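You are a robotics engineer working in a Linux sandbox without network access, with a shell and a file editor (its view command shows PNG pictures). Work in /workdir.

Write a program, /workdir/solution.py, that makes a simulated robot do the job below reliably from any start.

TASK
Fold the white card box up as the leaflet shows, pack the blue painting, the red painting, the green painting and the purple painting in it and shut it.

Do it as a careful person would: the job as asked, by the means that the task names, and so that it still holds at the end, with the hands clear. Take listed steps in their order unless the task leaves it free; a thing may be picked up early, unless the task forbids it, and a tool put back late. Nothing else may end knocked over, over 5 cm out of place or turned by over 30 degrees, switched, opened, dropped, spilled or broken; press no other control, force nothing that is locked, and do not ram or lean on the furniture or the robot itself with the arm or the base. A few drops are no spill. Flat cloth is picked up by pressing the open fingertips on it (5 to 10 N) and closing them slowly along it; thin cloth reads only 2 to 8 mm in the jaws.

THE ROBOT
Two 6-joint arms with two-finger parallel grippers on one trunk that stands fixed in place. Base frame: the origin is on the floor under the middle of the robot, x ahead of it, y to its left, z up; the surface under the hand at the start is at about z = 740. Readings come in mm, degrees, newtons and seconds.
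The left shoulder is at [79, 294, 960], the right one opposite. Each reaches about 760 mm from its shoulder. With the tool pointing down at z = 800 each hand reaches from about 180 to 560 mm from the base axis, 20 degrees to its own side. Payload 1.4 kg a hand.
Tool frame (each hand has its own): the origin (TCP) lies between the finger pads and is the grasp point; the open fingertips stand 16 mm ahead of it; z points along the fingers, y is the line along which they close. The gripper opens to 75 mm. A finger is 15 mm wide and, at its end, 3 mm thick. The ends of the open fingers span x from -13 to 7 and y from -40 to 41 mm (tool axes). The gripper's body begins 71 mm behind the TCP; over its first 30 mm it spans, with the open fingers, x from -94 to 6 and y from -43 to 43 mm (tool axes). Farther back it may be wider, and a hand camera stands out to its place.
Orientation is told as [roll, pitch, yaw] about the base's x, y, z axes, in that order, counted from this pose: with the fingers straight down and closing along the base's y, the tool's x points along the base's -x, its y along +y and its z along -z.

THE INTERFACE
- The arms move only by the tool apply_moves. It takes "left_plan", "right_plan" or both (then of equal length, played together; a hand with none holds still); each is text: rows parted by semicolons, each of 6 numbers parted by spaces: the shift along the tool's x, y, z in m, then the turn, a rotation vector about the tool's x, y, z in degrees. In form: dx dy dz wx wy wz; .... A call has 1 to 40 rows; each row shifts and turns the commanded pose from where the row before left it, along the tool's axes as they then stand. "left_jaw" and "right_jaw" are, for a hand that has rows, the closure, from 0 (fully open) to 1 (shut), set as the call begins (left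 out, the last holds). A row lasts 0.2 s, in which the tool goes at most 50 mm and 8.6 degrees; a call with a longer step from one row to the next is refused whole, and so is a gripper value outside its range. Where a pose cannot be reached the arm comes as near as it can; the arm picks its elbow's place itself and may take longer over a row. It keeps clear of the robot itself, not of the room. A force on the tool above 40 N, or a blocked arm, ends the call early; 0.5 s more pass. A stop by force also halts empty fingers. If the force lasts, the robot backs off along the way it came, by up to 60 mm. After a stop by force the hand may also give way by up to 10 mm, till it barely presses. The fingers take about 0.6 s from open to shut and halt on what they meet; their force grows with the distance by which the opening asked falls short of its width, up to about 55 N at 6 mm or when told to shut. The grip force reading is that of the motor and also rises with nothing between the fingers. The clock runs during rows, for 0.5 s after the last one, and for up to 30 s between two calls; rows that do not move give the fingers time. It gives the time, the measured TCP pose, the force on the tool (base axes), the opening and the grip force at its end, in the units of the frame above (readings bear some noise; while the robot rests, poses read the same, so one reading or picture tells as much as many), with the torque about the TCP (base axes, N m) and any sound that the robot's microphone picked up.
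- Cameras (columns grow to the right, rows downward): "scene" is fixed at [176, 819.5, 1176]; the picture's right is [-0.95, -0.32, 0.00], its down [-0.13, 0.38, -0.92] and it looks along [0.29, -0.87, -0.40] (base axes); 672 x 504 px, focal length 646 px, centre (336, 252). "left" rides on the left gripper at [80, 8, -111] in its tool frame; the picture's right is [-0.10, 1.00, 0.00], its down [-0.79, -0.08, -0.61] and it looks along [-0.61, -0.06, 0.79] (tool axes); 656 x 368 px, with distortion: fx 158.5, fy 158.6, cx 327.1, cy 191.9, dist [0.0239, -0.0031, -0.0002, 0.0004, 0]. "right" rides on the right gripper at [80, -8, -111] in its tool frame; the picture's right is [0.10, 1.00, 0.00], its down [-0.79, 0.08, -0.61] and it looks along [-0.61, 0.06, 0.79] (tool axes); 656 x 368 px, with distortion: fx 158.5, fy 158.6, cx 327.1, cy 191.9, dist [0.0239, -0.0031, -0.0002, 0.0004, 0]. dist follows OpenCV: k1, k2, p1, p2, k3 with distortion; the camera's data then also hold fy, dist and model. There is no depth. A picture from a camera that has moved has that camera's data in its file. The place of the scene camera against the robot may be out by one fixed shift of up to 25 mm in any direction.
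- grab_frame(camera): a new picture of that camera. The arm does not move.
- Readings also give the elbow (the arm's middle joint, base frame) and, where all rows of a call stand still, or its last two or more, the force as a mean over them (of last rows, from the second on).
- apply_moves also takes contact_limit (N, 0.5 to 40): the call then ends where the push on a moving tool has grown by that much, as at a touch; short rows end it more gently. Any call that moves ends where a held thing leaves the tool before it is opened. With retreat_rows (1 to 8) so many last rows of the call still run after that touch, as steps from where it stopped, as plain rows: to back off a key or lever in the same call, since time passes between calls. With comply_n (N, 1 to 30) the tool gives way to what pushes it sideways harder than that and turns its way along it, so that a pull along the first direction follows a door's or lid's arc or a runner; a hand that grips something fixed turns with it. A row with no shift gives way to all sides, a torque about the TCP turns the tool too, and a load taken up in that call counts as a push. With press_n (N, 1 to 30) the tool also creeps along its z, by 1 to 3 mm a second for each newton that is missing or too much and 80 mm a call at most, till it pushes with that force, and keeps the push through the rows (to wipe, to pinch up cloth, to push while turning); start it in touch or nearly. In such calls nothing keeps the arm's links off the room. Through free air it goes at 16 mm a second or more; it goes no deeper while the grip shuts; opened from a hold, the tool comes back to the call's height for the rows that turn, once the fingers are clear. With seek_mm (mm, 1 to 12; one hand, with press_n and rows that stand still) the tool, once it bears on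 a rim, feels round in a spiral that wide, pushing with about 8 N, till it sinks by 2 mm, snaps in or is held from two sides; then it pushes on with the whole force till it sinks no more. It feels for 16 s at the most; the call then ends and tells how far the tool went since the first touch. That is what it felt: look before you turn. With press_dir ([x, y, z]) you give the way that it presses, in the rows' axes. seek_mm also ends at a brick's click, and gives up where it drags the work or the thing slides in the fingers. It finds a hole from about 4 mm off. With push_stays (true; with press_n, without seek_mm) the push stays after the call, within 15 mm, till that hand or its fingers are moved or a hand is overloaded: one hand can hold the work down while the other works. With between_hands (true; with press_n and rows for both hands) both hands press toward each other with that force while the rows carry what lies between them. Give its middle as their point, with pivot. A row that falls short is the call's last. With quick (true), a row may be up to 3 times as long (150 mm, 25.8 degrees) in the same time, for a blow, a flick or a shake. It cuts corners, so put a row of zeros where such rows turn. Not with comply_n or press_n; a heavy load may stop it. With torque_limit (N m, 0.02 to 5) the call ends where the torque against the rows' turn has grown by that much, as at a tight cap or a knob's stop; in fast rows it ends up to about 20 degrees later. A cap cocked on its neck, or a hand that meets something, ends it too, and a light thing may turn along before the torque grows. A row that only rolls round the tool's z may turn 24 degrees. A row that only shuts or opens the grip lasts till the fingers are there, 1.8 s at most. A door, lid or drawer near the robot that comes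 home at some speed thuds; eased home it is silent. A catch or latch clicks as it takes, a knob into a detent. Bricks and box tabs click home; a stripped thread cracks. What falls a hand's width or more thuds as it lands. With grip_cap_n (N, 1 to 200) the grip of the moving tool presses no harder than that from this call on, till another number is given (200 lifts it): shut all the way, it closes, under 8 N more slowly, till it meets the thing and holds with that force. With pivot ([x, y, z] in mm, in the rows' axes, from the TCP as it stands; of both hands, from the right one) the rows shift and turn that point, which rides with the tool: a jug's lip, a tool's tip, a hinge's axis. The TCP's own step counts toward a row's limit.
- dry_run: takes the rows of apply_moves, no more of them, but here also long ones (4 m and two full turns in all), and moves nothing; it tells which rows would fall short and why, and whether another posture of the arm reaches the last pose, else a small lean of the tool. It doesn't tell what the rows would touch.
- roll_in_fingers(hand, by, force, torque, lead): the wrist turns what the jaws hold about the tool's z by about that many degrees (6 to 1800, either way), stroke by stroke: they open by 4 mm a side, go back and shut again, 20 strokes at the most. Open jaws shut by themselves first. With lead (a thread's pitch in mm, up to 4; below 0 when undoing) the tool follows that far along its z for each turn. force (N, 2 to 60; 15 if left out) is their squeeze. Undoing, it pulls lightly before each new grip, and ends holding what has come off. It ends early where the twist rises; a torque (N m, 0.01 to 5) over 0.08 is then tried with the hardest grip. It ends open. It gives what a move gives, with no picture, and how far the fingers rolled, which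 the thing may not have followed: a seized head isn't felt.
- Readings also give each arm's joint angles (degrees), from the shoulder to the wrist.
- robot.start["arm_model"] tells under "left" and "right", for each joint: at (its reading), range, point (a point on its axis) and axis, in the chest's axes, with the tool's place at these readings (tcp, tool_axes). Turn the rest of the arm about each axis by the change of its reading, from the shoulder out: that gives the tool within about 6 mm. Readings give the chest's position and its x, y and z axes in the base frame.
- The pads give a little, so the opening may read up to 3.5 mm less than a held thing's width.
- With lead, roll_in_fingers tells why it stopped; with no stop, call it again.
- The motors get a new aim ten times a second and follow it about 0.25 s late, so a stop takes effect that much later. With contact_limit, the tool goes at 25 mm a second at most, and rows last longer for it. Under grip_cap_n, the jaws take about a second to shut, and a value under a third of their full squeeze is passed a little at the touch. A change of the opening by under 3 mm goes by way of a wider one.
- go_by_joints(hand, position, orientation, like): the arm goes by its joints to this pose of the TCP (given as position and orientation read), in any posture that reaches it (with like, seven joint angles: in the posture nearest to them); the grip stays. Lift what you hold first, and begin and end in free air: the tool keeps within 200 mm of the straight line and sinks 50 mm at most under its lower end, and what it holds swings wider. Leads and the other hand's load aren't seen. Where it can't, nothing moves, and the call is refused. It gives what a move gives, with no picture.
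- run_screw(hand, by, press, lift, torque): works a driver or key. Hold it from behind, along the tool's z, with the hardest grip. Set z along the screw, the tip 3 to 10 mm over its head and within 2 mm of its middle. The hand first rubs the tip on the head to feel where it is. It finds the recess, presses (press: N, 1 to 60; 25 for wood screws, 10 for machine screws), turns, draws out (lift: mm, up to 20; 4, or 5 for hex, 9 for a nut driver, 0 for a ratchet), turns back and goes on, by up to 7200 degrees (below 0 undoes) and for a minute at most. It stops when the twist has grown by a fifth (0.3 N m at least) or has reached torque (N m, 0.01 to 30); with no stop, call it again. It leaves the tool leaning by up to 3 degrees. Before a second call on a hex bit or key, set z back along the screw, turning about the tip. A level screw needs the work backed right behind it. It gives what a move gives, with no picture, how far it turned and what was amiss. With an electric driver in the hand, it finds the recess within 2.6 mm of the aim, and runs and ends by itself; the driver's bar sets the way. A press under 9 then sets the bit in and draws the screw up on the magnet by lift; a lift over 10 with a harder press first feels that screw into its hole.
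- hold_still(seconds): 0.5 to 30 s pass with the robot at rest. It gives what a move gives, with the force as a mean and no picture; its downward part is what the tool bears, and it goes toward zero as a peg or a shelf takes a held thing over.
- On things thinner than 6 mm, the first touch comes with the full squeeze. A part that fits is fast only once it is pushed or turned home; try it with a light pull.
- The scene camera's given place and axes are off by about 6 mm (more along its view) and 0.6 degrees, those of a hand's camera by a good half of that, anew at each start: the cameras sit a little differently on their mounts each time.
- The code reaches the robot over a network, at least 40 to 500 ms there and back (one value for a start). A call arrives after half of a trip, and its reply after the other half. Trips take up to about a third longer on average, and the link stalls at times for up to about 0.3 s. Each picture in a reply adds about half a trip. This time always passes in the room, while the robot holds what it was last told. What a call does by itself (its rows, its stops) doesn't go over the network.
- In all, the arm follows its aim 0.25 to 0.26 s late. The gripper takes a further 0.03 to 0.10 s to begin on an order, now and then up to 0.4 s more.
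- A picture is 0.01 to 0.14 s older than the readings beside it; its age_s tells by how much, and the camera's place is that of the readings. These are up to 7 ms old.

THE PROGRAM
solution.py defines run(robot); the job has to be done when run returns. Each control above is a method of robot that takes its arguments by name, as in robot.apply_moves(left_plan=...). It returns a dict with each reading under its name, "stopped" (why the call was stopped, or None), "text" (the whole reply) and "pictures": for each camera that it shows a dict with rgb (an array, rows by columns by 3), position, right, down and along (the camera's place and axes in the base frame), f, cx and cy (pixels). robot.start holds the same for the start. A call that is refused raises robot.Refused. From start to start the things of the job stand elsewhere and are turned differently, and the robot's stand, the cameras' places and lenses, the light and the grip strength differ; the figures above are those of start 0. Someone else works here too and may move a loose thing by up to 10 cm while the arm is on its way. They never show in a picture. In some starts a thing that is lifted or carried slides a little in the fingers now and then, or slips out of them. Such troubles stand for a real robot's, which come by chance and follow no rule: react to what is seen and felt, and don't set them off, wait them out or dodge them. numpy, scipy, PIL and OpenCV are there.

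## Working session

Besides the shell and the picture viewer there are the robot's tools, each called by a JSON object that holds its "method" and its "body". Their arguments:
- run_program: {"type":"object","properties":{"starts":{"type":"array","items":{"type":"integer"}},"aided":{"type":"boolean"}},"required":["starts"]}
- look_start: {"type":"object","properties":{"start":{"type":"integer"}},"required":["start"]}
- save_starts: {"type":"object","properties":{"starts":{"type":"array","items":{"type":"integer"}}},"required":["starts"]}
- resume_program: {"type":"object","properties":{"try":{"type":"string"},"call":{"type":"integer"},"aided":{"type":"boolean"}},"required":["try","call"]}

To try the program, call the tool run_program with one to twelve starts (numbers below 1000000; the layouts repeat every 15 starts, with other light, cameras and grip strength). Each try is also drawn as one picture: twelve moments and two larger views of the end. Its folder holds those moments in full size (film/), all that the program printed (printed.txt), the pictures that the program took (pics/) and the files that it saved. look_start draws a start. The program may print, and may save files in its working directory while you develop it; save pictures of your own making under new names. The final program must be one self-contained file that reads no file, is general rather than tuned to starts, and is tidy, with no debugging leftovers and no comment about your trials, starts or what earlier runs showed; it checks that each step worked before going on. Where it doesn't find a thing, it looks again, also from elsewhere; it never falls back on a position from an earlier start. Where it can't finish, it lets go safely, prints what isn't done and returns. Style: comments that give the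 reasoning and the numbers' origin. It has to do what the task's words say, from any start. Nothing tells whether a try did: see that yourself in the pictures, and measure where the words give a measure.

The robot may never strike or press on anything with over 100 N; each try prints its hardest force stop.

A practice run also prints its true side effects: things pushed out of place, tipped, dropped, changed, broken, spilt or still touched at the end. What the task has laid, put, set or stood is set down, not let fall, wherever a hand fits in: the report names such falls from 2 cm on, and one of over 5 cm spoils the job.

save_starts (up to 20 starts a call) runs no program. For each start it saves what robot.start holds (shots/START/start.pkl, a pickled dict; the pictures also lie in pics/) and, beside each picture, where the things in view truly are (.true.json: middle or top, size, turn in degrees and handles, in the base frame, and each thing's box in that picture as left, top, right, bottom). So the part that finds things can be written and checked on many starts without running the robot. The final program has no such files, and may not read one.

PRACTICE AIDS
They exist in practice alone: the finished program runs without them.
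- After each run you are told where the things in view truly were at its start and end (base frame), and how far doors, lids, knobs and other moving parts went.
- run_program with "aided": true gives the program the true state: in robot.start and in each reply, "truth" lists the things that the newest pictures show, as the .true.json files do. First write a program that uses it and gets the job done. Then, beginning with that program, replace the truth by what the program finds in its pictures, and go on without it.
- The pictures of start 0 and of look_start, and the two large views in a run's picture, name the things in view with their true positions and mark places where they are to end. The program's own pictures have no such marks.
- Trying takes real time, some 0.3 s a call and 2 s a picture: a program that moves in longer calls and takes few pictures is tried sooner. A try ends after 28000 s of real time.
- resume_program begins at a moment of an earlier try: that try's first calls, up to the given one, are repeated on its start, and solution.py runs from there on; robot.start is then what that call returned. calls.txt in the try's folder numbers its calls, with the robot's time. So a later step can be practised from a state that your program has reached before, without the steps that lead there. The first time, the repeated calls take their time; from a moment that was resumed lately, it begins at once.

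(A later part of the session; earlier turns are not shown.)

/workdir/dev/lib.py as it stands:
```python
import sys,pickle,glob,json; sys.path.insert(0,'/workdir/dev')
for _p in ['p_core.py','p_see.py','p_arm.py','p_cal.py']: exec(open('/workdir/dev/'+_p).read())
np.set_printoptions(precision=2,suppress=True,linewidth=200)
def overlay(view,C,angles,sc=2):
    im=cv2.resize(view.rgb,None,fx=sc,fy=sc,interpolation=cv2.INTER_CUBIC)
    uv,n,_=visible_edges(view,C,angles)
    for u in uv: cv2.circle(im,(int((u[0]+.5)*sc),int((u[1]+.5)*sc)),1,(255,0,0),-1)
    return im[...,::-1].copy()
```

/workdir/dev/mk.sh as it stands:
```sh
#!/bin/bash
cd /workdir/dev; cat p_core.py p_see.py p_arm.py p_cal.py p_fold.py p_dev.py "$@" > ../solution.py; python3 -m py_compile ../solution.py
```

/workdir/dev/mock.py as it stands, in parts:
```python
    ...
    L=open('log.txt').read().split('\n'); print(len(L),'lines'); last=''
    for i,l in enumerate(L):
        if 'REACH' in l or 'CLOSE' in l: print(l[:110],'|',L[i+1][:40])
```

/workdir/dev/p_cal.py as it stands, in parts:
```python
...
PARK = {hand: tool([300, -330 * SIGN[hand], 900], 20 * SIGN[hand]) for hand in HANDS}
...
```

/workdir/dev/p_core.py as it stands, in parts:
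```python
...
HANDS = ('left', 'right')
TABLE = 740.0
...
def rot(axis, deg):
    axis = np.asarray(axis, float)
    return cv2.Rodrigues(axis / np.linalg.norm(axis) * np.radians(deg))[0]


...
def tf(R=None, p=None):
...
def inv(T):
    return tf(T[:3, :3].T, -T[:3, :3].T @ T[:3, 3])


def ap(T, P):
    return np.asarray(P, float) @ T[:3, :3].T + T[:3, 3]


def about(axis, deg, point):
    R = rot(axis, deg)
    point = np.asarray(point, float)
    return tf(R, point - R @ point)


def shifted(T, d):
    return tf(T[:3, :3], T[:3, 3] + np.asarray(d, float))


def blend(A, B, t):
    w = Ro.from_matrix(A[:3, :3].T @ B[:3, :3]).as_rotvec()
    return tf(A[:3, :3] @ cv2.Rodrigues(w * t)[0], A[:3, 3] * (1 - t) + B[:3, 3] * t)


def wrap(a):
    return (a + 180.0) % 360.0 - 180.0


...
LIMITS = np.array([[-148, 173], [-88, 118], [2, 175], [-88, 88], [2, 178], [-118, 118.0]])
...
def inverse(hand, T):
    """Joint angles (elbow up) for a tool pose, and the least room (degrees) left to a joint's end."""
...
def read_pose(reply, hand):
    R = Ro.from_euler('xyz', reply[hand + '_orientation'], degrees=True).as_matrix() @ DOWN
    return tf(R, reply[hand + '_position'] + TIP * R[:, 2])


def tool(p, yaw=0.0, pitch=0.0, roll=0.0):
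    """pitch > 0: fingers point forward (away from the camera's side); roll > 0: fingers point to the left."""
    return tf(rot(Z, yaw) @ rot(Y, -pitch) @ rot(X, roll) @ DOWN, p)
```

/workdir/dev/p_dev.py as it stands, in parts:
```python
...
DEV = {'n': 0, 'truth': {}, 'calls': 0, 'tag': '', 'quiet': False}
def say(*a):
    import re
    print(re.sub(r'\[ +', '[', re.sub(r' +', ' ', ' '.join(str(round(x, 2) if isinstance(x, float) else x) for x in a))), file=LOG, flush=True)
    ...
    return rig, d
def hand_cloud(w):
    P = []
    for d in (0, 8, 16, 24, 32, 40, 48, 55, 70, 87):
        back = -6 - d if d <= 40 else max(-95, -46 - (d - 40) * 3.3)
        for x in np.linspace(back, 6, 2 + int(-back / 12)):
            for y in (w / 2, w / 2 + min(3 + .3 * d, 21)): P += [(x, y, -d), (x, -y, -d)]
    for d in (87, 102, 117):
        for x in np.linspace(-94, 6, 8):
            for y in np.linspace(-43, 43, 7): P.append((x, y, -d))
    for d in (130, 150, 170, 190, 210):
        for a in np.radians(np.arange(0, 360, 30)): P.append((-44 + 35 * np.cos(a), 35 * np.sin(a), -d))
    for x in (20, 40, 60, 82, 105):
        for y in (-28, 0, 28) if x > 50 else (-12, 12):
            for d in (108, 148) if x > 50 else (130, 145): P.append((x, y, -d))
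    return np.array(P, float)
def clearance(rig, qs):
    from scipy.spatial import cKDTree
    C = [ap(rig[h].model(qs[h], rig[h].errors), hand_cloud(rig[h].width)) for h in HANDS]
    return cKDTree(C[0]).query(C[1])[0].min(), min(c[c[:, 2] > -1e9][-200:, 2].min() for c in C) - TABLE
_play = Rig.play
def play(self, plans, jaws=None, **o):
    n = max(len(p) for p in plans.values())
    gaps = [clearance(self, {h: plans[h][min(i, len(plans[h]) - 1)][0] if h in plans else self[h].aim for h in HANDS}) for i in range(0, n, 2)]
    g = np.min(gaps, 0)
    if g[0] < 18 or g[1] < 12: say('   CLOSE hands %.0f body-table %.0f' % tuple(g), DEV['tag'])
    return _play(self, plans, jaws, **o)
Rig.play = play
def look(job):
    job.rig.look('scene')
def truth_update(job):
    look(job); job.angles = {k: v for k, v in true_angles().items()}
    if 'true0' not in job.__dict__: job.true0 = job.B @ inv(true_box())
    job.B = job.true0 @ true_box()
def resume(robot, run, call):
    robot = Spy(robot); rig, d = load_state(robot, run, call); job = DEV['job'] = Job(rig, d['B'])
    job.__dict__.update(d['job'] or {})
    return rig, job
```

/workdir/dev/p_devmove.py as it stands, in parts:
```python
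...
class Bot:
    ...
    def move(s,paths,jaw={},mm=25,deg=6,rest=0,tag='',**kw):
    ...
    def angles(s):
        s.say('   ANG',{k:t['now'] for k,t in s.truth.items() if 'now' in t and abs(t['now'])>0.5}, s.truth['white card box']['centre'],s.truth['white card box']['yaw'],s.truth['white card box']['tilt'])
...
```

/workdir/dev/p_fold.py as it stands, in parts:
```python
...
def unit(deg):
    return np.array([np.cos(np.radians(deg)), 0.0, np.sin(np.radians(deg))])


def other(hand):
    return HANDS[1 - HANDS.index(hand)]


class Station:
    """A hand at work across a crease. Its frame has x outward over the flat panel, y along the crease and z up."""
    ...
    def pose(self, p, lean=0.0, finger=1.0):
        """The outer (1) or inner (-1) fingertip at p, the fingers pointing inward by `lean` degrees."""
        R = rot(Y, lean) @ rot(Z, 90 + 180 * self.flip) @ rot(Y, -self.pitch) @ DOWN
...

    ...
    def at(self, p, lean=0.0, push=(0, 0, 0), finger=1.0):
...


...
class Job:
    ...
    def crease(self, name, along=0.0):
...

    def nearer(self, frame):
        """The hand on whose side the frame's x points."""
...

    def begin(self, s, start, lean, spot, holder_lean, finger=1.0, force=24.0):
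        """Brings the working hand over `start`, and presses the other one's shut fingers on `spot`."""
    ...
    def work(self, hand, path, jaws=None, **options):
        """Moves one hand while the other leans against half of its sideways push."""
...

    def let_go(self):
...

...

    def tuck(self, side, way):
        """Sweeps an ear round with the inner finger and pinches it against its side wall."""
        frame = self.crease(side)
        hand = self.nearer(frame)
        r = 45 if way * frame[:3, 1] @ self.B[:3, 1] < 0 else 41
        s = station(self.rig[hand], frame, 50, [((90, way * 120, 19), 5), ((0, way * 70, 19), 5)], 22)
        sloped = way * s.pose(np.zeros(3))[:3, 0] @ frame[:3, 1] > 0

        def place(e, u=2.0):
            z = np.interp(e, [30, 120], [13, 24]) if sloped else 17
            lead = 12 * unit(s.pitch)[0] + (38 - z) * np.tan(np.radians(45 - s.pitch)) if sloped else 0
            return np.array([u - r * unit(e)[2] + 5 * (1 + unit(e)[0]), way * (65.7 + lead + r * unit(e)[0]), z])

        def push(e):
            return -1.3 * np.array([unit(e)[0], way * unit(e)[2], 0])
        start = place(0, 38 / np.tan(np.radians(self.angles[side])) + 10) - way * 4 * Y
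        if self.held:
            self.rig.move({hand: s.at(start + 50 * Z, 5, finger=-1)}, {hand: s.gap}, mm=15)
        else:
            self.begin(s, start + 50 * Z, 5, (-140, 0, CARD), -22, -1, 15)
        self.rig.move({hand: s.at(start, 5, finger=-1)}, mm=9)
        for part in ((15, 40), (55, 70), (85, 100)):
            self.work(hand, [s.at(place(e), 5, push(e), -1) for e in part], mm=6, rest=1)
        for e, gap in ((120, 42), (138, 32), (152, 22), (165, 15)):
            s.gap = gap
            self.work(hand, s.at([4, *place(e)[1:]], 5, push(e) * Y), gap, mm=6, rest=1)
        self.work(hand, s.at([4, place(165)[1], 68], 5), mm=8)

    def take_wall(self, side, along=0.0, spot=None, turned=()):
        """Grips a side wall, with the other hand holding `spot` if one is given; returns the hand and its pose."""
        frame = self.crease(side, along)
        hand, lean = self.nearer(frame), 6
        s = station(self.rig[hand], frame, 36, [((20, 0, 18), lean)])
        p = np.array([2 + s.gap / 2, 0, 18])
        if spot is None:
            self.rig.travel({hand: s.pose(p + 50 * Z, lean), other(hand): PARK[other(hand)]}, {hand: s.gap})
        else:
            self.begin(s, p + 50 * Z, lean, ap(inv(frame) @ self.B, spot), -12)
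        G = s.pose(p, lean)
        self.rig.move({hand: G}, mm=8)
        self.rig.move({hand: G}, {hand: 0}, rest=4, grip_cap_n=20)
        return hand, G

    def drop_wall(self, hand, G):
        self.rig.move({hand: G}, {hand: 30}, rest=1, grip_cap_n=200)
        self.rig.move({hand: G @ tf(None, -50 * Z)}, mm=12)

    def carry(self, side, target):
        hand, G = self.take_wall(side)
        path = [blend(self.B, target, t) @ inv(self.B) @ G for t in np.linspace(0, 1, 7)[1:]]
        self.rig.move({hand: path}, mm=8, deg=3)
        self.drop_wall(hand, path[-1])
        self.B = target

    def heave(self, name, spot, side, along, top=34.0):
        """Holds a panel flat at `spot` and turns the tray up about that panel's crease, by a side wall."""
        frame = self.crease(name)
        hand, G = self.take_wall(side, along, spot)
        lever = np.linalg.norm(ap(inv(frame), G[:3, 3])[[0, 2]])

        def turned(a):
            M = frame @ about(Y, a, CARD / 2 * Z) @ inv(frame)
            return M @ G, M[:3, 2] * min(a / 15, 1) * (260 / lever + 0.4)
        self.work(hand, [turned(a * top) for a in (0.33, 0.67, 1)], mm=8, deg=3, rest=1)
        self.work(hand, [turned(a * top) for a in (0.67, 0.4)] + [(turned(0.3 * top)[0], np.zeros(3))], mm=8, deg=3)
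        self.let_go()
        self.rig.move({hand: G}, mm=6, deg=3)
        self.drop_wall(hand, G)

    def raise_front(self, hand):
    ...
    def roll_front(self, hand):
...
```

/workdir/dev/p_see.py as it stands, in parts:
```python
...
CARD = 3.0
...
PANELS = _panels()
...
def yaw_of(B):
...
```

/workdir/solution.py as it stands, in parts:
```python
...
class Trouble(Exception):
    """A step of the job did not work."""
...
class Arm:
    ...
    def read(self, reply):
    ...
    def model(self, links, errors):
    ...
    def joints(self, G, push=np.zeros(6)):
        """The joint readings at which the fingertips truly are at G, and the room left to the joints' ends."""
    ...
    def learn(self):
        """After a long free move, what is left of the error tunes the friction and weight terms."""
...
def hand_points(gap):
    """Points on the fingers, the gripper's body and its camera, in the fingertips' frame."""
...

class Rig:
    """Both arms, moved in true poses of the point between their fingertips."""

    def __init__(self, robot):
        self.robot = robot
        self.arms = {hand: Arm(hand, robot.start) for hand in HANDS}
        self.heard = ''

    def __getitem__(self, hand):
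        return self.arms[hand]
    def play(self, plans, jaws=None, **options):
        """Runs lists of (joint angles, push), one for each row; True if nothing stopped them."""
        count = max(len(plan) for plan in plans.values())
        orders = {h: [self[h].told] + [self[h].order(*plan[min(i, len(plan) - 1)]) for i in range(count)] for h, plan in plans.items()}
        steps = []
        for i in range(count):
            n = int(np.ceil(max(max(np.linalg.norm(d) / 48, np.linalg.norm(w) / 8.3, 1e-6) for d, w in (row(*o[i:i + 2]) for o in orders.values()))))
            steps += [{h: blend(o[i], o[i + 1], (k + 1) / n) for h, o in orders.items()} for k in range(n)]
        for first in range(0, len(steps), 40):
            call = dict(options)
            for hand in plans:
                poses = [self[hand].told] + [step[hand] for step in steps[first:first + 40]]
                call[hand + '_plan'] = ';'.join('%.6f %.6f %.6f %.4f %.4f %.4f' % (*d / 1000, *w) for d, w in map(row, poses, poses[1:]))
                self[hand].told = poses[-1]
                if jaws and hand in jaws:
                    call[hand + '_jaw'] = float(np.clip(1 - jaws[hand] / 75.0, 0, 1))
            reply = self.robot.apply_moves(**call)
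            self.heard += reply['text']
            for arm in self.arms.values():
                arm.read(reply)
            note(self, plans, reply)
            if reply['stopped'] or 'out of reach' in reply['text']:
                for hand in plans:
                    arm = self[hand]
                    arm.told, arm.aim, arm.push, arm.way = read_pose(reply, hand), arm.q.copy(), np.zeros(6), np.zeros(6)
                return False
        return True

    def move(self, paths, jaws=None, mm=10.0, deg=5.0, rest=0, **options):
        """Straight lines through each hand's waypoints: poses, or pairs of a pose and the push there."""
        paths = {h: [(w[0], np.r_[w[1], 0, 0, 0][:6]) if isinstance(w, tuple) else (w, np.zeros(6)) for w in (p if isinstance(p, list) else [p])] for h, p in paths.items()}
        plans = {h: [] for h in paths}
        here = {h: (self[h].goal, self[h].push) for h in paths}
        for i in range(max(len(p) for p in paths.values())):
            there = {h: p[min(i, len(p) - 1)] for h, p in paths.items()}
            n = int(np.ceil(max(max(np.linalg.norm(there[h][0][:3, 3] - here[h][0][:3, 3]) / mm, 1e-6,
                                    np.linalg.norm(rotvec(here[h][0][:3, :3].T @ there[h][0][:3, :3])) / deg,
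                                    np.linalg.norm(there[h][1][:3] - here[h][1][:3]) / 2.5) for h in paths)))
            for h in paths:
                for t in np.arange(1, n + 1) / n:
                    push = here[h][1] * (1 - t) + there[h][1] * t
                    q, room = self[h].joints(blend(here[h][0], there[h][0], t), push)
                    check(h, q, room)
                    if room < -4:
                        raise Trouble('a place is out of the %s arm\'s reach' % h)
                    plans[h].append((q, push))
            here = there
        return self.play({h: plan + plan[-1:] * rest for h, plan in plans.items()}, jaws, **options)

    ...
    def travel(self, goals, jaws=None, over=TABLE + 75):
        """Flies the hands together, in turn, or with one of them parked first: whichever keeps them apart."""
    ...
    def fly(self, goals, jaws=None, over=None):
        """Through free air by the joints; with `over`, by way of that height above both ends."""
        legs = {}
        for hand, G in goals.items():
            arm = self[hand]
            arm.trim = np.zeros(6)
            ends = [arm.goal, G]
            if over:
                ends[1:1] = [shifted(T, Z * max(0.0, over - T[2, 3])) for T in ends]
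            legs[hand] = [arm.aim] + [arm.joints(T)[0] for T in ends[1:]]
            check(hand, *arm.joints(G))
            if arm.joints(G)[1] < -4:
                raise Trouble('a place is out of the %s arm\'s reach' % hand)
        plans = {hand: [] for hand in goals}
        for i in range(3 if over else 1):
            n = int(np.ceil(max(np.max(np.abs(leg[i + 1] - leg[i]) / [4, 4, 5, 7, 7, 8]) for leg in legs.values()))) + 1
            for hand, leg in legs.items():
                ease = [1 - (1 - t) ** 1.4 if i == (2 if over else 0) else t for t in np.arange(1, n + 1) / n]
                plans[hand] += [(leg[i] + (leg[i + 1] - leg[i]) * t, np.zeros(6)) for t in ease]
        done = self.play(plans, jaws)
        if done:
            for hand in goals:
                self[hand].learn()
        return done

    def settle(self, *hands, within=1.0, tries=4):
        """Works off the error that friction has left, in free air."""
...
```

View /workdir/runs/024_start13/film.png

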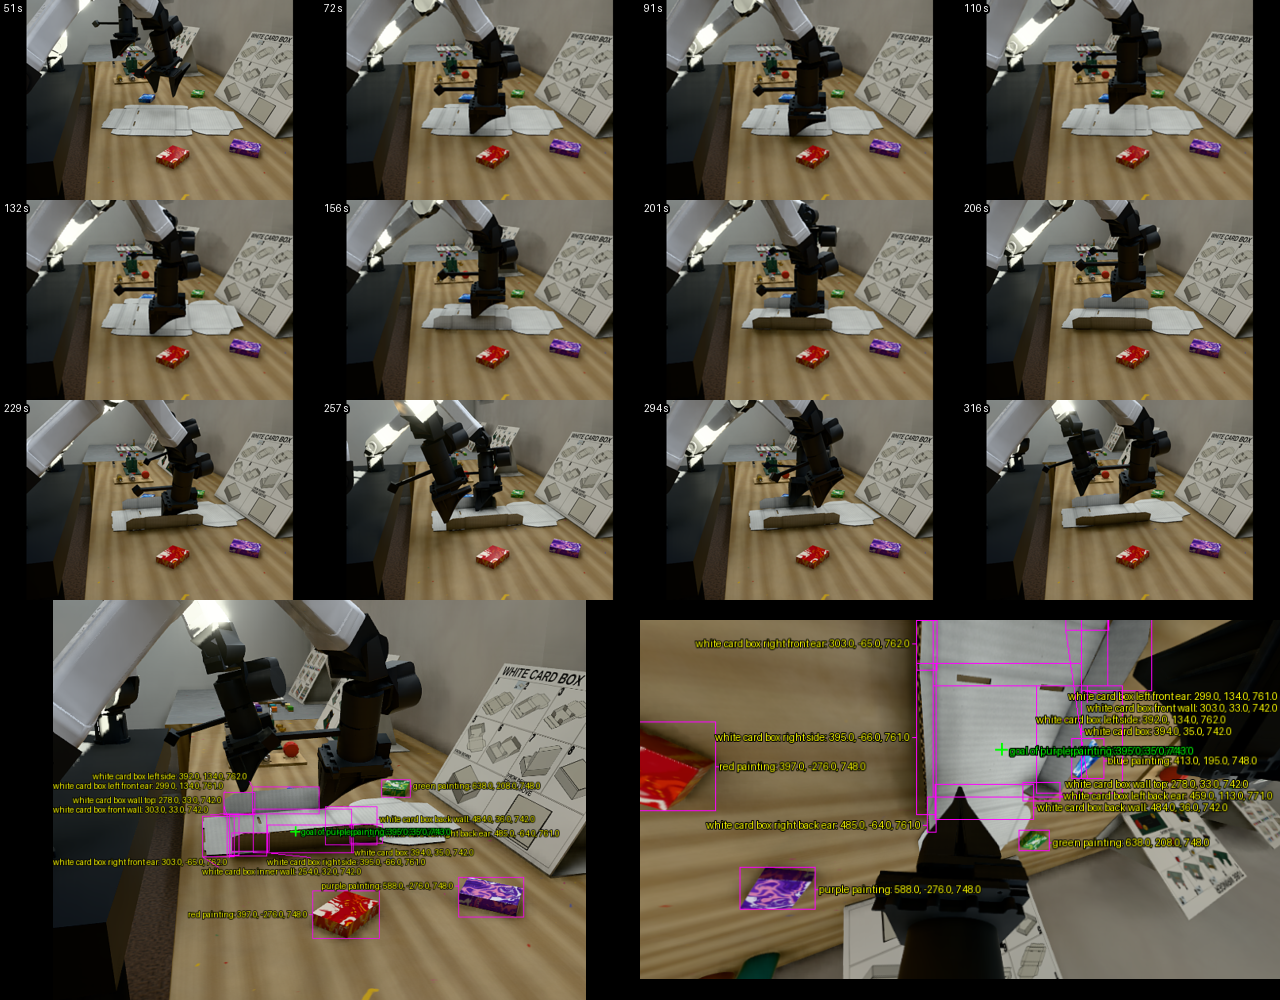

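```bash
cd /workdir/dev
python3 - <<'E'
import json
t=json.load(open('/workdir/shots/13/pics/000_scene.true.json')) if __import__('os').path.exists('/workdir/shots/13/pics/000_scene.true.json') else None
import glob
if t is None: t=json.load(open(glob.glob('/workdir/shots/13/**/*scene*.true.json',recursive=True)[0]))
for k in (t if isinstance(t,list) else t['things']):
    if 'painting' in k['name'] or k['name'] in('white card box','white card box inside'): print(k)
E
grep -h "stopped in\|out of reach" ../runs/*/log.txt | cut -c1-220 | sed 's/#[0-9]*//' | sort | uniq -c | sort -rn | head
```

```text
{'name': 'white card box', 'centre': [405.0, -11.0, 741.0], 'size': [183.0, 138.0, 3.0], 'yaw': -105.0, 'tilt': 0, 'foot_top_z': [740.0, 743.0], 'box': [262, 274, 377, 328]}
{'name': 'blue painting', 'centre': [413.0, 195.0, 748.0], 'size': [70.0, 50.0, 16.0], 'yaw': -118.0, 'tilt': 0, 'foot_top_z': [740.0, 756.0], 'box': [282, 236, 325, 260]}
{'name': 'white card box inside', 'top': [407.0, -11.0, 743.0], 'size': [156.0, 101.0], 'yaw': -105.0}
{'name': 'red painting', 'centre': [397.0, -276.0, 748.0], 'size': [70.0, 50.0, 16.0], 'yaw': 41.0, 'tilt': 0, 'foot_top_z': [740.0, 756.0], 'box': [327, 366, 411, 426]}
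{'name': 'green painting', 'centre': [638.0, 208.0, 748.0], 'size': [70.0, 50.0, 16.0], 'yaw': 61.0, 'tilt': 0, 'foot_top_z': [740.0, 756.0], 'box': [414, 226, 450, 248]}
{'name': 'purple painting', 'centre': [588.0, -276.0, 748.0], 'size': [70.0, 50.0, 16.0], 'yaw': 140.0, 'tilt': 0, 'foot_top_z': [740.0, 756.0], 'box': [511, 349, 593, 399]}
      5  TEXT  ["right hand out of reach, approached as far as the arm can: row 1 (row 1: the arm would meet the robot's body; short by 9.0 mm and 0.0 degrees)"]
      4  TEXT  ["left hand out of reach, approached as far as the arm can: row 1 (row 1: the arm would meet the robot's body; short by 11.0 mm and 1.0 degrees)"]
      1  TEXT  ['stopped in row 8 (right hand): the arm was blocked (hand on something outside); the commanded pose is now the measured one']
      1  TEXT  ['left hand out of reach, approached as far as the arm can: row 18 (row 18: the arm would meet the other arm; short by 26.0 mm and 4.0 degrees)', 'right hand out of reach, approached as far as the arm
      1  TEXT  ["right hand out of reach, approached as far as the arm can: row 5 (row 5: the arm would meet the robot's body; short by 8.0 mm and 0.0 degrees)"]
      1  TEXT  ["right hand out of reach, approached as far as the arm can: row 5 (row 5: the arm would meet the robot's body; short by 7.0 mm and 0.0 degrees)"]
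      1  TEXT  ["right hand out of reach, approached as far as the arm can: row 1 (row 1: the arm would meet the robot's body; short by 9.0 mm and 0.0 degrees)", 'stopped in row 2 (left hand): the arm was blocked (h
      1  TEXT  ["right hand out of reach, approached as far as the arm can: row 1 (row 1: the arm would meet the robot's body; short by 11.0 mm and 1.0 degrees)"]
      1  TEXT  ["right hand out of reach, approached as far as the arm can: row 1 (row 1: the arm would meet the robot's body; short by 10.0 mm and 1.0 degrees)"]
      1  TEXT  ["left hand out of reach, approached as far as the arm can: row 2 (row 2: the arm would meet the robot's body; short by 8.0 mm and 0.0 degrees)"]
```

```bash
cd /workdir/dev; cat > /tmp/r.py <<'E'
from lib import *
for k in range(15):
    T=json.load(open(glob.glob('/workdir/shots/%d/**/*scene*.true.json'%k,recursive=True)[0]))
    T=T if isinstance(T,list) else T['things']
    out=[]
    for t in T:
        if 'painting' in t['name']:
            c=np.array(t['centre']); hand='left' if c[1]>0 else 'right'; best=None
            for flip in (0,180):
                for pitch in range(-30,41,5):
                    for roll in range(-16,17,4):
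                        G=tool([c[0],c[1],743],t['yaw']+flip,pitch,roll)
                        room=min(inverse(hand,G)[1],inverse(hand,shifted(G,50*Z))[1])
                        m=min(room,10)-0.1*abs(pitch)-0.3*abs(roll)
                        if best is None or m>best[0]: best=(m,room,pitch,roll)
            out.append('%s(%d,%d) %d/p%d/r%d'%(t['name'][0],c[0],c[1],*best[1:]))
        if t['name']=='white card box': b='box(%d,%d,%d)'%(*t['centre'][:2],t['yaw'])
    print(k,b,*sorted(out))
E
cp /tmp/r.py r_tmp.py; python3 r_tmp.py; rm r_tmp.py
```

```text
0 box(398,3,-119) b(256,295) 26/p0/r0 g(384,279) 46/p0/r0 p(421,-230) 39/p0/r0 r(271,-252) 26/p0/r0
1 box(468,44,-95) b(317,265) 41/p0/r0 g(434,270) 39/p0/r0 p(292,-118) 24/p0/r0 r(397,-142) 40/p0/r0
2 box(390,-61,-87) b(284,289) 36/p0/r0 g(424,185) 39/p0/r0 p(401,-311) 42/p0/r0 r(556,-216) 21/p10/r0
3 box(447,105,-101) b(394,340) 23/p0/r0 g(486,383) 27/p0/r0 p(565,-125) 15/p0/r4 r(424,-153) 38/p0/r0
4 box(458,53,-105) b(628,266) 22/p25/r0 g(352,265) 18/p0/r0 p(478,-201) 27/p0/r0 r(329,-209) 47/p0/r0
5 box(501,82,108) b(330,240) 49/p0/r0 g(559,318) 23/p10/r0 p(463,-183) 22/p0/r0 r(273,-139) 22/p0/r0
6 box(467,-80,-57) b(434,198) 35/p0/r0 g(305,204) 45/p0/r0 p(558,-308) 12/p5/r0 r(338,-288) 49/p0/r0
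7 box(393,11,-110) b(491,309) 29/p0/r0 g(634,142) 15/p30/r0 p(321,-185) 49/p0/r0 r(422,-237) 40/p0/r0
8 box(465,70,-79) b(616,289) 10/p-20/r0 g(414,404) 40/p0/r0 p(424,-136) 35/p0/r0 r(475,-248) 24/p0/r0
9 box(470,-21,-124) b(395,325) 43/p0/r0 g(451,218) 33/p0/r0 p(579,-347) 19/p15/r0 r(350,-296) 41/p0/r0
10 box(409,-18,-79) b(331,164) 47/p0/r0 g(403,275) 43/p0/r0 p(489,-228) 28/p0/r0 r(345,-243) 48/p0/r0
11 box(419,59,-93) b(480,423) 25/p0/r0 g(660,245) 12/p30/r0 p(558,-181) 13/p10/r0 r(381,-156) 42/p0/r0
12 box(409,-47,-87) b(384,156) 44/p0/r0 g(569,176) 21/p15/r0 p(515,-259) 22/p0/r0 r(397,-256) 44/p0/r0
13 box(405,-11,-105) b(413,195) 23/p0/r0 g(638,208) 11/p-5/r12 p(588,-276) 14/p15/r0 r(397,-276) 44/p0/r0
14 box(401,11,-97) b(395,281) 44/p0/r0 g(282,236) 38/p0/r0 p(444,-189) 35/p0/r0 r(284,-218) 42/p0/r0
```

```bash
cd /workdir/dev; python3 - <<'E'
s=open('p_fold.py').read()
a=s.index('    def tuck('); b=s.index('    def take_wall(')
s=s[:a]+'''    def tuck(self, name):
        """Sweeps an ear round with the inner finger and pinches it against its side wall."""
        side = PANELS[name][0]
        frame = self.crease(side)
        hand, r = self.nearer(frame), 42 if name.startswith('ear') else 37
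        way = np.sign(PANELS[name][1][1] * frame[:3, 1] @ self.B[:3, 1])
        s = Station(self.rig[hand], frame, 10, way > 0)

        def place(e, z):
            c, _, n = unit(e)
            return np.array([2 - r * n + 1.5 * c + 3 * (c > 0), way * (65.7 + r * c + 1.5 * n + 6), z])

        def push(e):
            return -80 / r * np.array([unit(e)[0], way * unit(e)[2], 0])
        start = place(0, 12) + (38 / np.tan(np.radians(self.angles[side])) + 5) * X
        self.begin(s, start + [6, 0, 50], 20, (-140, 0, CARD), -22, -1, 15)
        self.rig.move({hand: s.at(start, 20, finger=-1)}, mm=9)
        for part, gap, lean, z in (((0, 20, 42), 10, 20, 12), ((60,), 24, 16, 14), ((78,), 38, 10, 15), ((96,), 50, 5, 15)):
            s.gap = gap
            self.work(hand, [s.at(place(e, z), lean, push(e) * (e > 0), -1) for e in part], gap, mm=6, rest=1)
        for e, gap in ((120, 40), (138, 31), (152, 22), (165, 14)):
            s.gap = gap
            self.work(hand, s.at([4, *place(e, 17)[1:]], 5, push(e) * Y), gap, mm=6, rest=1)
        self.work(hand, s.at([4, place(165, 0)[1], 68], 5), mm=8)
        self.let_go()

'''+s[b:]
s+='''
    def grasp(self, hand, P, also=None):
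        """The hand's pose for gripping a painting that lies at P across its width, leaning no more than the reach asks."""
        def merit(option):
            flip, pitch, roll = option
            ends = [T @ tool([0, 0, 0], *option) for T in (P, also) if T is not None]
            room = min(self.rig[hand].joints(shifted(T, h * Z))[1] for T in ends for h in (0, 50))
            return min(room, 6) - 0.08 * abs(pitch) - 0.5 * abs(roll) + 0.01 * min(room, 40)
        flip, pitch, roll = max(((f, p, r) for f in (0, 180) for p in range(-30, 41, 10) for r in range(-12, 13, 4)), key=merit)
        return P @ tool([0, 0, 3 + 6 * unit(abs(pitch))[2] + 25 * unit(abs(roll))[2]], flip, pitch, roll)

    def shift_painting(self, hand, P, target, height):
        G = self.grasp(hand, P, target)
        self.rig.travel({hand: shifted(G, 50 * Z), other(hand): PARK[other(hand)]}, {hand: 72})
        self.rig.move({hand: shifted(G, 20 * Z)}, mm=10)
        self.rig.settle(hand, within=1.5)
        self.rig.move({hand: G}, mm=6)
        self.rig.move({hand: G}, {hand: 0}, rest=4, grip_cap_n=25)
        say('grip', self.rig[hand].width)
        end = target @ inv(P) @ G
        lift = [shifted(T, Z * (height + TABLE - Q[2, 3])) for T, Q in ((G, P), (end, target))]
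        self.rig.move({hand: lift[0]}, mm=10)
        self.rig.fly({hand: lift[1]})
        self.rig.move({hand: [shifted(end, 4 * Z), (end, -2 * Z)]}, mm=6)
        self.rig.move({hand: end}, {hand: 60}, rest=1, grip_cap_n=200)
        self.rig.move({hand: shifted(end, 55 * Z)}, mm=12)
'''
open('p_fold.py','w').write(s)

s=open('p_arm.py').read()
s=s.replace('''                for hand in plans:
                    arm = self[hand]
                    arm.told, arm.aim, arm.push, arm.way = read_pose(reply, hand), arm.q.copy(), np.zeros(6), np.zeros(6)
                return False
        return True
''','''                raise Trouble('an arm was stopped on its way')
''').replace("; True if nothing stopped them.",".")
s=s.replace('''        done = self.play(plans, jaws)
        if done:
            for hand in goals:
                self[hand].learn()
        return done
''','''        self.play(plans, jaws)
        for hand in goals:
            self[hand].learn()
''').replace("return self.play({h: plan","self.play({h: plan")
open('p_arm.py','w').write(s)

s=open('p_dev.py').read()
a=s.index('def hand_cloud'); b=s.index('def look(job)')
s=s[:a]+'''def clearance(rig, qs):
    C = [ap(rig[h].model(qs[h], rig[h].errors), hand_points(rig[h].width)) for h in HANDS]; A = np.vstack(C)
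    return cKDTree(C[0]).query(C[1])[0].min(), min(c[-200:, 2].min() for c in C) - TABLE, (A[:, 0] + np.maximum(0, np.abs(A[:, 1]) - 150)).min(), min((np.minimum(qs[h] - LIMITS[:, 0], LIMITS[:, 1] - qs[h])).min() for h in HANDS), min(qs[h][2] - 28.8 for h in HANDS)
_play = Rig.play
def play(self, plans, jaws=None, **o):
    n = max(len(p) for p in plans.values())
    g = np.min([clearance(self, {h: plans[h][min(i, len(plans[h]) - 1)][0] if h in plans else self[h].aim for h in HANDS}) for i in list(range(0, n, 2)) + [n - 1]], 0)
    M = DEV.setdefault('min', {}); M[DEV['tag']] = np.minimum(g, M.get(DEV['tag'], 999))
    if g[0] < 18 or g[1] < 12 or g[2] < 150: say('   CLOSE hands %.0f body-table %.0f trunk %.0f' % tuple(g[:3]), DEV['tag'])
    return _play(self, plans, jaws, **o)
Rig.play = play
def true_painting(job, colour):
    t = DEV['truth'][colour + ' painting']
    return job.true0 @ tf(rot(Z, t['yaw']), [*t['centre'][:2], t['foot_top_z'][0]])
def pose(x, y, yaw, z=0):
    return tf(rot(Z, yaw), [x, y, TABLE + z])
def upd(job, **fake):
    B, old = job.B, job.angles; truth_update(job)
    if DEV.get('mock'): job.B, job.angles = B, {**old, **fake}
'''+s[b:]
open('p_dev.py','w').write(s)
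s=open('mock.py').read()
a=s.index("    for i,l in enumerate(L)")
s=s[:a]+"    for k,v in G['DEV'].get('min',{}).items(): print('%-14s hands %3.0f table %3.0f trunk %3.0f joints %3.0f reach %3.0f'%(k,*v))\n"
open('mock.py','w').write(s)
E
cat > e20.py <<'E'

def run(robot):
    rig,job=resume(robot,22,119); truth_update(job); DEV['brief']=True
    upd(job,sideR=80,sideL=80)
    for c,hand,t in (('blue','left',pose(330,410,0)),('green','left',pose(440,410,0)),('red','right',pose(330,-410,0)),('purple','right',pose(440,-410,0))):
        DEV['tag']=c; job.shift_painting(hand,true_painting(job,c),t,25 if c in('blue','red') else 25)
    for side,B in (('R',pose(415,35,-122)),('L',pose(415,-35,-58))):
        DEV['tag']='carry'+side; job.carry('sideR',B); upd(job)
        for n in ('ear','heel'):
            DEV['tag']=n+side; job.tuck(n+side); upd(job,**{n+side:90})
            assert job.angles[n+side]>60
    DEV['tag']='carryC'; job.carry('sideR',pose(380,0,0)); upd(job)
    DEV['tag']='heave'; job.heave('front',(0,-95,CARD),'sideR',30); upd(job,front=10)
    assert job.angles['front']>3
    DEV['tag']='raise'; job.raise_front('right'); DEV['brief']=False
    DEV['tag']='roll'; job.roll_front('right'); job.let_go(); upd(job)
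E
./mk.sh e20.py; python3 mock.py 13
```

```text
33 lines
blue           hands 103 table  92 trunk 272 joints  25 reach  43
green          hands 369 table  24 trunk 382 joints  25 reach   3
red            hands 426 table  86 trunk 382 joints  25 reach  70Traceback (most recent call last):
  File "/workdir/dev/mock.py", line 23, in <module>
    try: G['run'](M())
         ~~~~~~~~^^^^^
  File "solution.py", line 1080, in run
    DEV['tag']=c; job.shift_painting(hand,true_painting(job,c),t,25 if c in('blue','red') else 25)
                  ~~~~~~~~~~~~~~~~~~^^^^^^^^^^^^^^^^^^^^^^^^^^^^^^^^^^^^^^^^^^^^^^^^^^^^^^^^^^^^^^
  File "solution.py", line 965, in shift_painting
    self.rig.travel({hand: shifted(G, 50 * Z), other(hand): PARK[other(hand)]}, {hand: 72})
    ~~~~~~~~~~~~~~~^^^^^^^^^^^^^^^^^^^^^^^^^^^^^^^^^^^^^^^^^^^^^^^^^^^^^^^^^^^^^^^^^^^^^^^^
  File "solution.py", line 586, in travel
    self.fly(stage, {h: w for h, w in (jaws or {}).items() if h in stage}, over)
    ~~~~~~~~^^^^^^^^^^^^^^^^^^^^^^^^^^^^^^^^^^^^^^^^^^^^^^^^^^^^^^^^^^^^^^^^^^^^
  File "solution.py", line 600, in fly
    raise Trouble('a place is out of the %s arm\'s reach' % hand)
sol.Trouble: a place is out of the right arm's reach
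```

```bash
cd /workdir/dev; python3 - <<'E'
s=open('p_fold.py').read()
a=s.index('    def grasp('); b=s.index('        self.rig.travel({hand: shifted(G, 50 * Z), other')
s=s[:a]+'''    def grasp(self, hand, P, target):
        """The hand's poses for taking a painting from P and leaving it at the target, leaning no more than the reach asks."""
        def best_way_round(T, pitch, roll):
            ways = [T @ tool([0, 0, 3 + 6 * unit(abs(pitch))[2] + 25 * unit(abs(roll))[2]], flip, pitch, roll) for flip in (0, 180)]
            return max(((min(self.rig[hand].joints(shifted(G, h * Z))[1] for h in (0, 50)), G) for G in ways), key=lambda way: way[0])

        def option(pitch, roll):
            (a, G), (b, end) = best_way_round(P, pitch, roll), best_way_round(target, pitch, roll)
            return min(a, b, 6) - 0.08 * abs(pitch) - 0.5 * abs(roll), G, end
        return max((option(p, r) for p in range(-30, 41, 10) for r in range(-12, 13, 4)), key=lambda o: o[0])[1:]

    def shift_painting(self, hand, P, target, height):
        G, end = self.grasp(hand, P, target)
'''+s[b:].replace("        end = target @ inv(P) @ G\n","")
open('p_fold.py','w').write(s)
E
./mk.sh e20.py; python3 mock.py 13
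```

```text
69 lines
blue           hands 103 table  92 trunk 270 joints  25 reach  43
green          hands 413 table  90 trunk 382 joints  17 reach   6
red            hands 426 table  92 trunk 382 joints  21 reach  40
purple         hands 425 table  72 trunk 382 joints  28 reach  17
carryR         hands 247 table 113 trunk 252 joints  29 reach  65
earR           hands  76 table  69 trunk 127 joints  20 reach  27Traceback (most recent call last):
  File "/workdir/dev/mock.py", line 23, in <module>
    try: G['run'](M())
         ~~~~~~~~^^^^^
  File "solution.py", line 1084, in run
    DEV['tag']=n+side; job.tuck(n+side); upd(job,**{n+side:90})
                       ~~~~~~~~^^^^^^^^
  File "solution.py", line 874, in tuck
    self.begin(s, start + [6, 0, 50], 20, (-140, 0, CARD), -22, -1, 15)
    ~~~~~~~~~~^^^^^^^^^^^^^^^^^^^^^^^^^^^^^^^^^^^^^^^^^^^^^^^^^^^^^^^^^
  File "solution.py", line 786, in begin
    self.rig.travel({s.arm.hand: s.pose(start, lean, finger), hand: h.pose(spot + 60 * Z, holder_lean)}, {s.arm.hand: s.gap, hand: 0})
    ~~~~~~~~~~~~~~~^^^^^^^^^^^^^^^^^^^^^^^^^^^^^^^^^^^^^^^^^^^^^^^^^^^^^^^^^^^^^^^^^^^^^^^^^^^^^^^^^^^^^^^^^^^^^^^^^^^^^^^^^^^^^^^^^^^
  File "solution.py", line 586, in travel
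    self.fly(stage, {h: w for h, w in (jaws or {}).items() if h in stage}, over)
    ~~~~~~~~^^^^^^^^^^^^^^^^^^^^^^^^^^^^^^^^^^^^^^^^^^^^^^^^^^^^^^^^^^^^^^^^^^^^
  File "solution.py", line 600, in fly
    raise Trouble('a place is out of the %s arm\'s reach' % hand)
sol.Trouble: a place is out of the right arm's reach
```

```bash
cd /workdir/dev; cat > opt.py <<'E'
# opt.py "step expr" xs ys yaws [angles-dict]: best box poses for a step (ideal arms)
import os,sys,pickle,numpy as np,itertools,multiprocessing as mp
os.environ['OMP_NUM_THREADS']='1'
os.makedirs('/tmp/mock',exist_ok=True); os.chdir('/tmp/mock')
G={'__name__':'sol'}; exec(compile(open('/workdir/solution.py').read(),'solution.py','exec'),G)
class M:
    start=pickle.load(open('/workdir/shots/13/start.pkl','rb'))
def fast(self,plans,jaws=None,**o):
    for h,p in plans.items():
        a=self[h]; a.aim,a.push=p[-1]; a.q=a.aim.copy(); a.told=G['forward'](h,a.q)[0]
        if jaws and h in jaws: a.width=jaws[h]
G['_play']=fast; G['look']=lambda job:None; G['say']=lambda *a:None
G['Rig'].settle=lambda *a,**k:None
def travel(self,goals,jaws=None,over=None):
    G['Rig'].play(self,{h:[(self[h].joints(T)[0],np.zeros(6))] for h,T in goals.items()},jaws)
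    if min(self[h].joints(T)[1] for h,T in goals.items())<-4: raise G['Trouble']
G['Rig'].travel=travel
_mv=G['Rig'].move
G['Rig'].move=lambda self,paths,jaws=None,mm=10,deg=5,rest=0,**o:_mv(self,paths,jaws,mm=60,deg=30)
def one(p):
    G['DEV']['min']={}; rig=G['Rig'](M); job=G['Job'](rig,G['pose'](*p)); job.angles=eval(sys.argv[5]) if len(sys.argv)>5 else dict(sideR=80,sideL=80)
    try: exec(sys.argv[1],G,{'job':job,'rig':rig})
    except G['Trouble']: return (-999,p,None)
    m=G['DEV']['min']['']; return (min(m[0]-20,m[1]-10,m[2]-150,3*m[3],2*m[4]),p,m.round())
with mp.Pool(2) as P: R=P.map(one,list(itertools.product(*[range(*eval(a)) for a in sys.argv[2:5]])))
for r in sorted(R,key=lambda r:-r[0])[:5]: print(round(r[0]),*r[1:])
E
time python3 opt.py "job.tuck('earR')" 380,501,30 -60,121,60 -160,-100,15;  python3 opt.py "job.tuck('heelR')" 320,441,30 -120,61,60 -135,-59,15
```

```text
50 (500, 60, -115) [ 74.  67. 221.  29.  25.]
40 (470, 120, -115) [ 75.  70. 190.  18.  22.]
38 (500, 120, -130) [ 73.  57. 207.  23.  19.]
37 (470, -60, -115) [ 74.  67. 191.  35.  18.]
37 (500, 0, -130) [ 72.  47. 208.  38.  20.]
55 (350, 60, -135) [ 75.  70. 211.  23.  45.]
47 (380, 60, -135) [ 75.  70. 241.  16.  32.]
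46 (410, 60, -135) [ 75.  70. 271.  15.  23.]
45 (350, 0, -135) [ 75.  70. 211.  15.  33.]
33 (440, 60, -135) [ 74.  69. 301.  16.  17.]
real	0m6.660s
user	0m10.464s
sys	0m0.164s
```

```bash
cd /workdir/dev; python3 opt.py "job.tuck('earR');job.tuck('heelR')" 425,481,15 0,121,40 -135,-104,10; echo; python3 opt.py "job.heave('front',(0,-95,CARD),'sideR',30)" 340,461,60 -60,61,60 -120,31,30;echo;  python3 opt.py "job.raise_front('right');job.roll_front('right')" 340,461,40 -60,121,60 -60,31,15
```

```text
28 (470, 40, -135) [ 73.  57. 178.  11.  22.]
27 (470, 120, -135) [ 74.  67. 177.  18.  18.]
26 (470, 80, -135) [ 74.  67. 178.  16.  13.]
22 (470, 120, -125) [ 74.  69. 179.   7.  20.]
16 (470, 0, -135) [ 73.  57. 178.   5.  13.]

23 (340, -60, -30) [ 43.  93. 203.  18.  27.]
16 (340, -60, 0) [ 36.  84. 266.   8.  10.]
15 (400, -60, -30) [ 35.  83. 263.  19.  14.]
12 (340, 0, 0) [ 32.  71. 262.  19.  13.]
10 (400, -60, 0) [ 30.  59. 321.  16.   8.]

10 (340, -60, 30) [ 30.  66. 196.  23.  49.]
10 (380, -60, 30) [ 30.  66. 236.  15.  30.]
9 (460, -60, 30) [ 29.  66. 316.  18.   8.]
9 (340, 0, 30) [ 29.  66. 196.  22.  43.]
9 (380, 0, 30) [ 29.  66. 236.  13.  23.]
```

```bash
cd /workdir/dev; sed -i 's/pose(415,35,-122)/pose(470,80,-135)/; s/pose(415,-35,-58)/pose(470,-80,-45)/; s/pose(380,0,0)/pose(350,-40,-5)/' e20.py; ./mk.sh e20.py; python3 mock.py 13
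```

```text
82 lines
blue           hands 103 table  92 trunk 270 joints  25 reach  43
green          hands 413 table  90 trunk 382 joints  17 reach   6
red            hands 426 table  92 trunk 382 joints  21 reach  40
purple         hands 425 table  72 trunk 382 joints  28 reach  17
carryR         hands 159 table 113 trunk 271 joints  29 reach  50
earR           hands  75 table  67 trunk 178 joints  22 reach  18
heelR          hands  75 table  67 trunk 259 joints  14 reach  17
carryL         hands  91 table 115 trunk 265 joints  22 reach  17Traceback (most recent call last):
  File "/workdir/dev/mock.py", line 23, in <module>
    try: G['run'](M())
         ~~~~~~~~^^^^^
  File "solution.py", line 1082, in run
    DEV['tag']='carry'+side; job.carry('sideR',B); upd(job)
                             ~~~~~~~~~^^^^^^^^^^^
  File "solution.py", line 907, in carry
    self.rig.move({hand: path}, mm=8, deg=3)
    ~~~~~~~~~~~~~^^^^^^^^^^^^^^^^^^^^^^^^^^^
  File "solution.py", line 563, in move
    raise Trouble('a place is out of the %s arm\'s reach' % h)
sol.Trouble: a place is out of the right arm's reach
```

```bash
cd /workdir/dev; python3 - <<'E'
s=open('p_fold.py').read()
a=s.index('    def take_wall('); b=s.index('    def drop_wall(')
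s=s[:a]+'''    def take_wall(self, s, spot=None):
        """Grips the wall at a station, with the other hand holding `spot` if one is given; returns the hand's pose."""
        hand, p = s.arm.hand, np.array([2 + s.gap / 2, 0, 18])
        if spot is None:
            self.rig.travel({hand: s.pose(p + 50 * Z, 4), other(hand): PARK[other(hand)]}, {hand: s.gap})
        else:
            self.begin(s, p + 50 * Z, 4, ap(inv(s.frame) @ self.B, spot), -12)
        G = s.pose(p, 4)
        self.rig.move({hand: G}, mm=8)
        self.rig.move({hand: G}, {hand: 0}, rest=4, grip_cap_n=20)
        return G

    def handle(self, moves, hands=HANDS, sides=('sideR', 'sideL'), along=0.0):
        """The station at a side wall from which an arm best follows these moves of the box, and its joints' room."""
        def room(s):
            G = s.pose(np.array([2 + s.gap / 2, 0, 18]), 4)
            return min(min(s.arm.joints(T)[1], trunk_room(T) / 3) for T in [shifted(G, 50 * Z)] + [M @ G for M in moves] + [shifted(moves[-1] @ G, 50 * Z)])
        options = [Station(self.rig[hand], self.crease(side, along), 36, flip, pitch) for hand in hands for side in sides for flip in (False, True) for pitch in (0, 12, 24)]
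        s = max(options, key=lambda s: min(room(s), 25) - 0.4 * s.pitch)
        return s, room(s)

'''+s[b:]
a=s.index('    def carry('); b=s.index('        lever = np.linalg.norm(ap(inv(frame), G')
s=s[:a]+'''    def carry(self, target):
        """Slides the box to the target by a side wall, in two stages if no arm reaches all the way."""
        moves = [blend(self.B, target, t) @ inv(self.B) for t in np.linspace(0, 1, 7)]
        s, room = self.handle(moves)
        if room < 5 and abs(wrap(yaw_of(target) - yaw_of(self.B))) > 30:
            self.carry(blend(self.B, target, 0.5))
            return self.carry(target)
        G, hand = self.take_wall(s), s.arm.hand
        self.rig.move({hand: [M @ G for M in moves[1:]]}, mm=10, deg=3.5)
        self.drop_wall(hand, moves[-1] @ G)
        self.B = target

    def heave(self, name, spot, hand, side, along, top=34.0):
        """Holds a panel flat at `spot` and turns the tray up about that panel's crease, by a side wall."""
        frame = self.crease(name)
        s = self.handle([frame @ about(Y, a, CARD / 2 * Z) @ inv(frame) for a in (0, top / 2, top)], [hand], [side], along)[0]
        G = self.take_wall(s, spot)
'''+s[b:]
open('p_fold.py','w').write(s)
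s=open('p_arm.py').read()
s=s.replace('''class Rig:
''','''def trunk_room(T, outline=hand_points(40)):
    """How far a hand at T stays from the trunk, which the controller guards out to 150 mm ahead."""
    P = ap(T, outline)
    return (P[:, 0] + np.maximum(0, np.abs(P[:, 1]) - 150)).min() - 150


class Rig:
''')
open('p_arm.py','w').write(s)
s=open('e20.py').read()
s=s.replace("job.carry('sideR',","job.carry(").replace("(0,-95,CARD),'sideR',30","(0,-95,CARD),'left','sideL',30")
open('e20.py','w').write(s)
E
./mk.sh e20.py; python3 mock.py 13;  for a in "'left','sideL',30" "'left','sideR',30"; do python3 opt.py "job.heave('front',(0,-95,CARD),$a)" 340,421,40 -100,21,40 -30,31,15; echo; done
```

```text
184 lines
blue           hands 103 table  92 trunk 270 joints  25 reach  43
green          hands 413 table  90 trunk 382 joints  17 reach   6
red            hands 426 table  92 trunk 382 joints  21 reach  40
purple         hands 425 table  72 trunk 382 joints  28 reach  17
carryR         hands 153 table 112 trunk 272 joints  29 reach  46
earR           hands  75 table  67 trunk 177 joints  22 reach  18
heelR          hands  75 table  67 trunk 259 joints  14 reach  17
carryL         hands  93 table 105 trunk 279 joints  22 reach  17
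earL           hands  74 table  57 trunk 177 joints  17 reach  24
heelL          hands  74 table  57 trunk 259 joints  19 reach  24
carryC         hands  84 table 106 trunk 202 joints  17 reach  24
heave          hands  34 table  77 trunk 194 joints  25 reach  47
raise          hands  41 table  67 trunk 203 joints  26 reach  64
roll           hands  29 table  67 trunk 237 joints  34 reach  64
19 (420, 20, 15) [ 39.  77. 253.  11.  29.]
18 (380, 20, 30) [ 38.  77. 168.   9.  26.]
18 (380, -20, 15) [ 38.  77. 203.  12.  24.]
18 (380, 20, 15) [ 38.  77. 213.  17.  43.]
15 (420, -20, 15) [ 37.  78. 244.   5.   9.]

-17 (340, 20, 30) [  3.  78. 278.   1.   5.]
-999 (340, -100, -30) None
-999 (340, -100, -15) None
-999 (340, -100, 0) None
-999 (340, -100, 15) None
```

```bash
cd /workdir/dev; sed -i 's/(0,-95,CARD)/(10,-86,CARD)/; s/pose(350,-40,-5)/pose(370,-10,5)/' e20.py; ./mk.sh e20.py; python3 mock.py 13 | tail -4
```

```text
carryC         hands  91 table 112 trunk 222 joints  25 reach  24
heave          hands  45 table  77 trunk 218 joints  16 reach  43
raise          hands  44 table  67 trunk 205 joints  16 reach  43
roll           hands  29 table  67 trunk 256 joints  27 reach  52
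```

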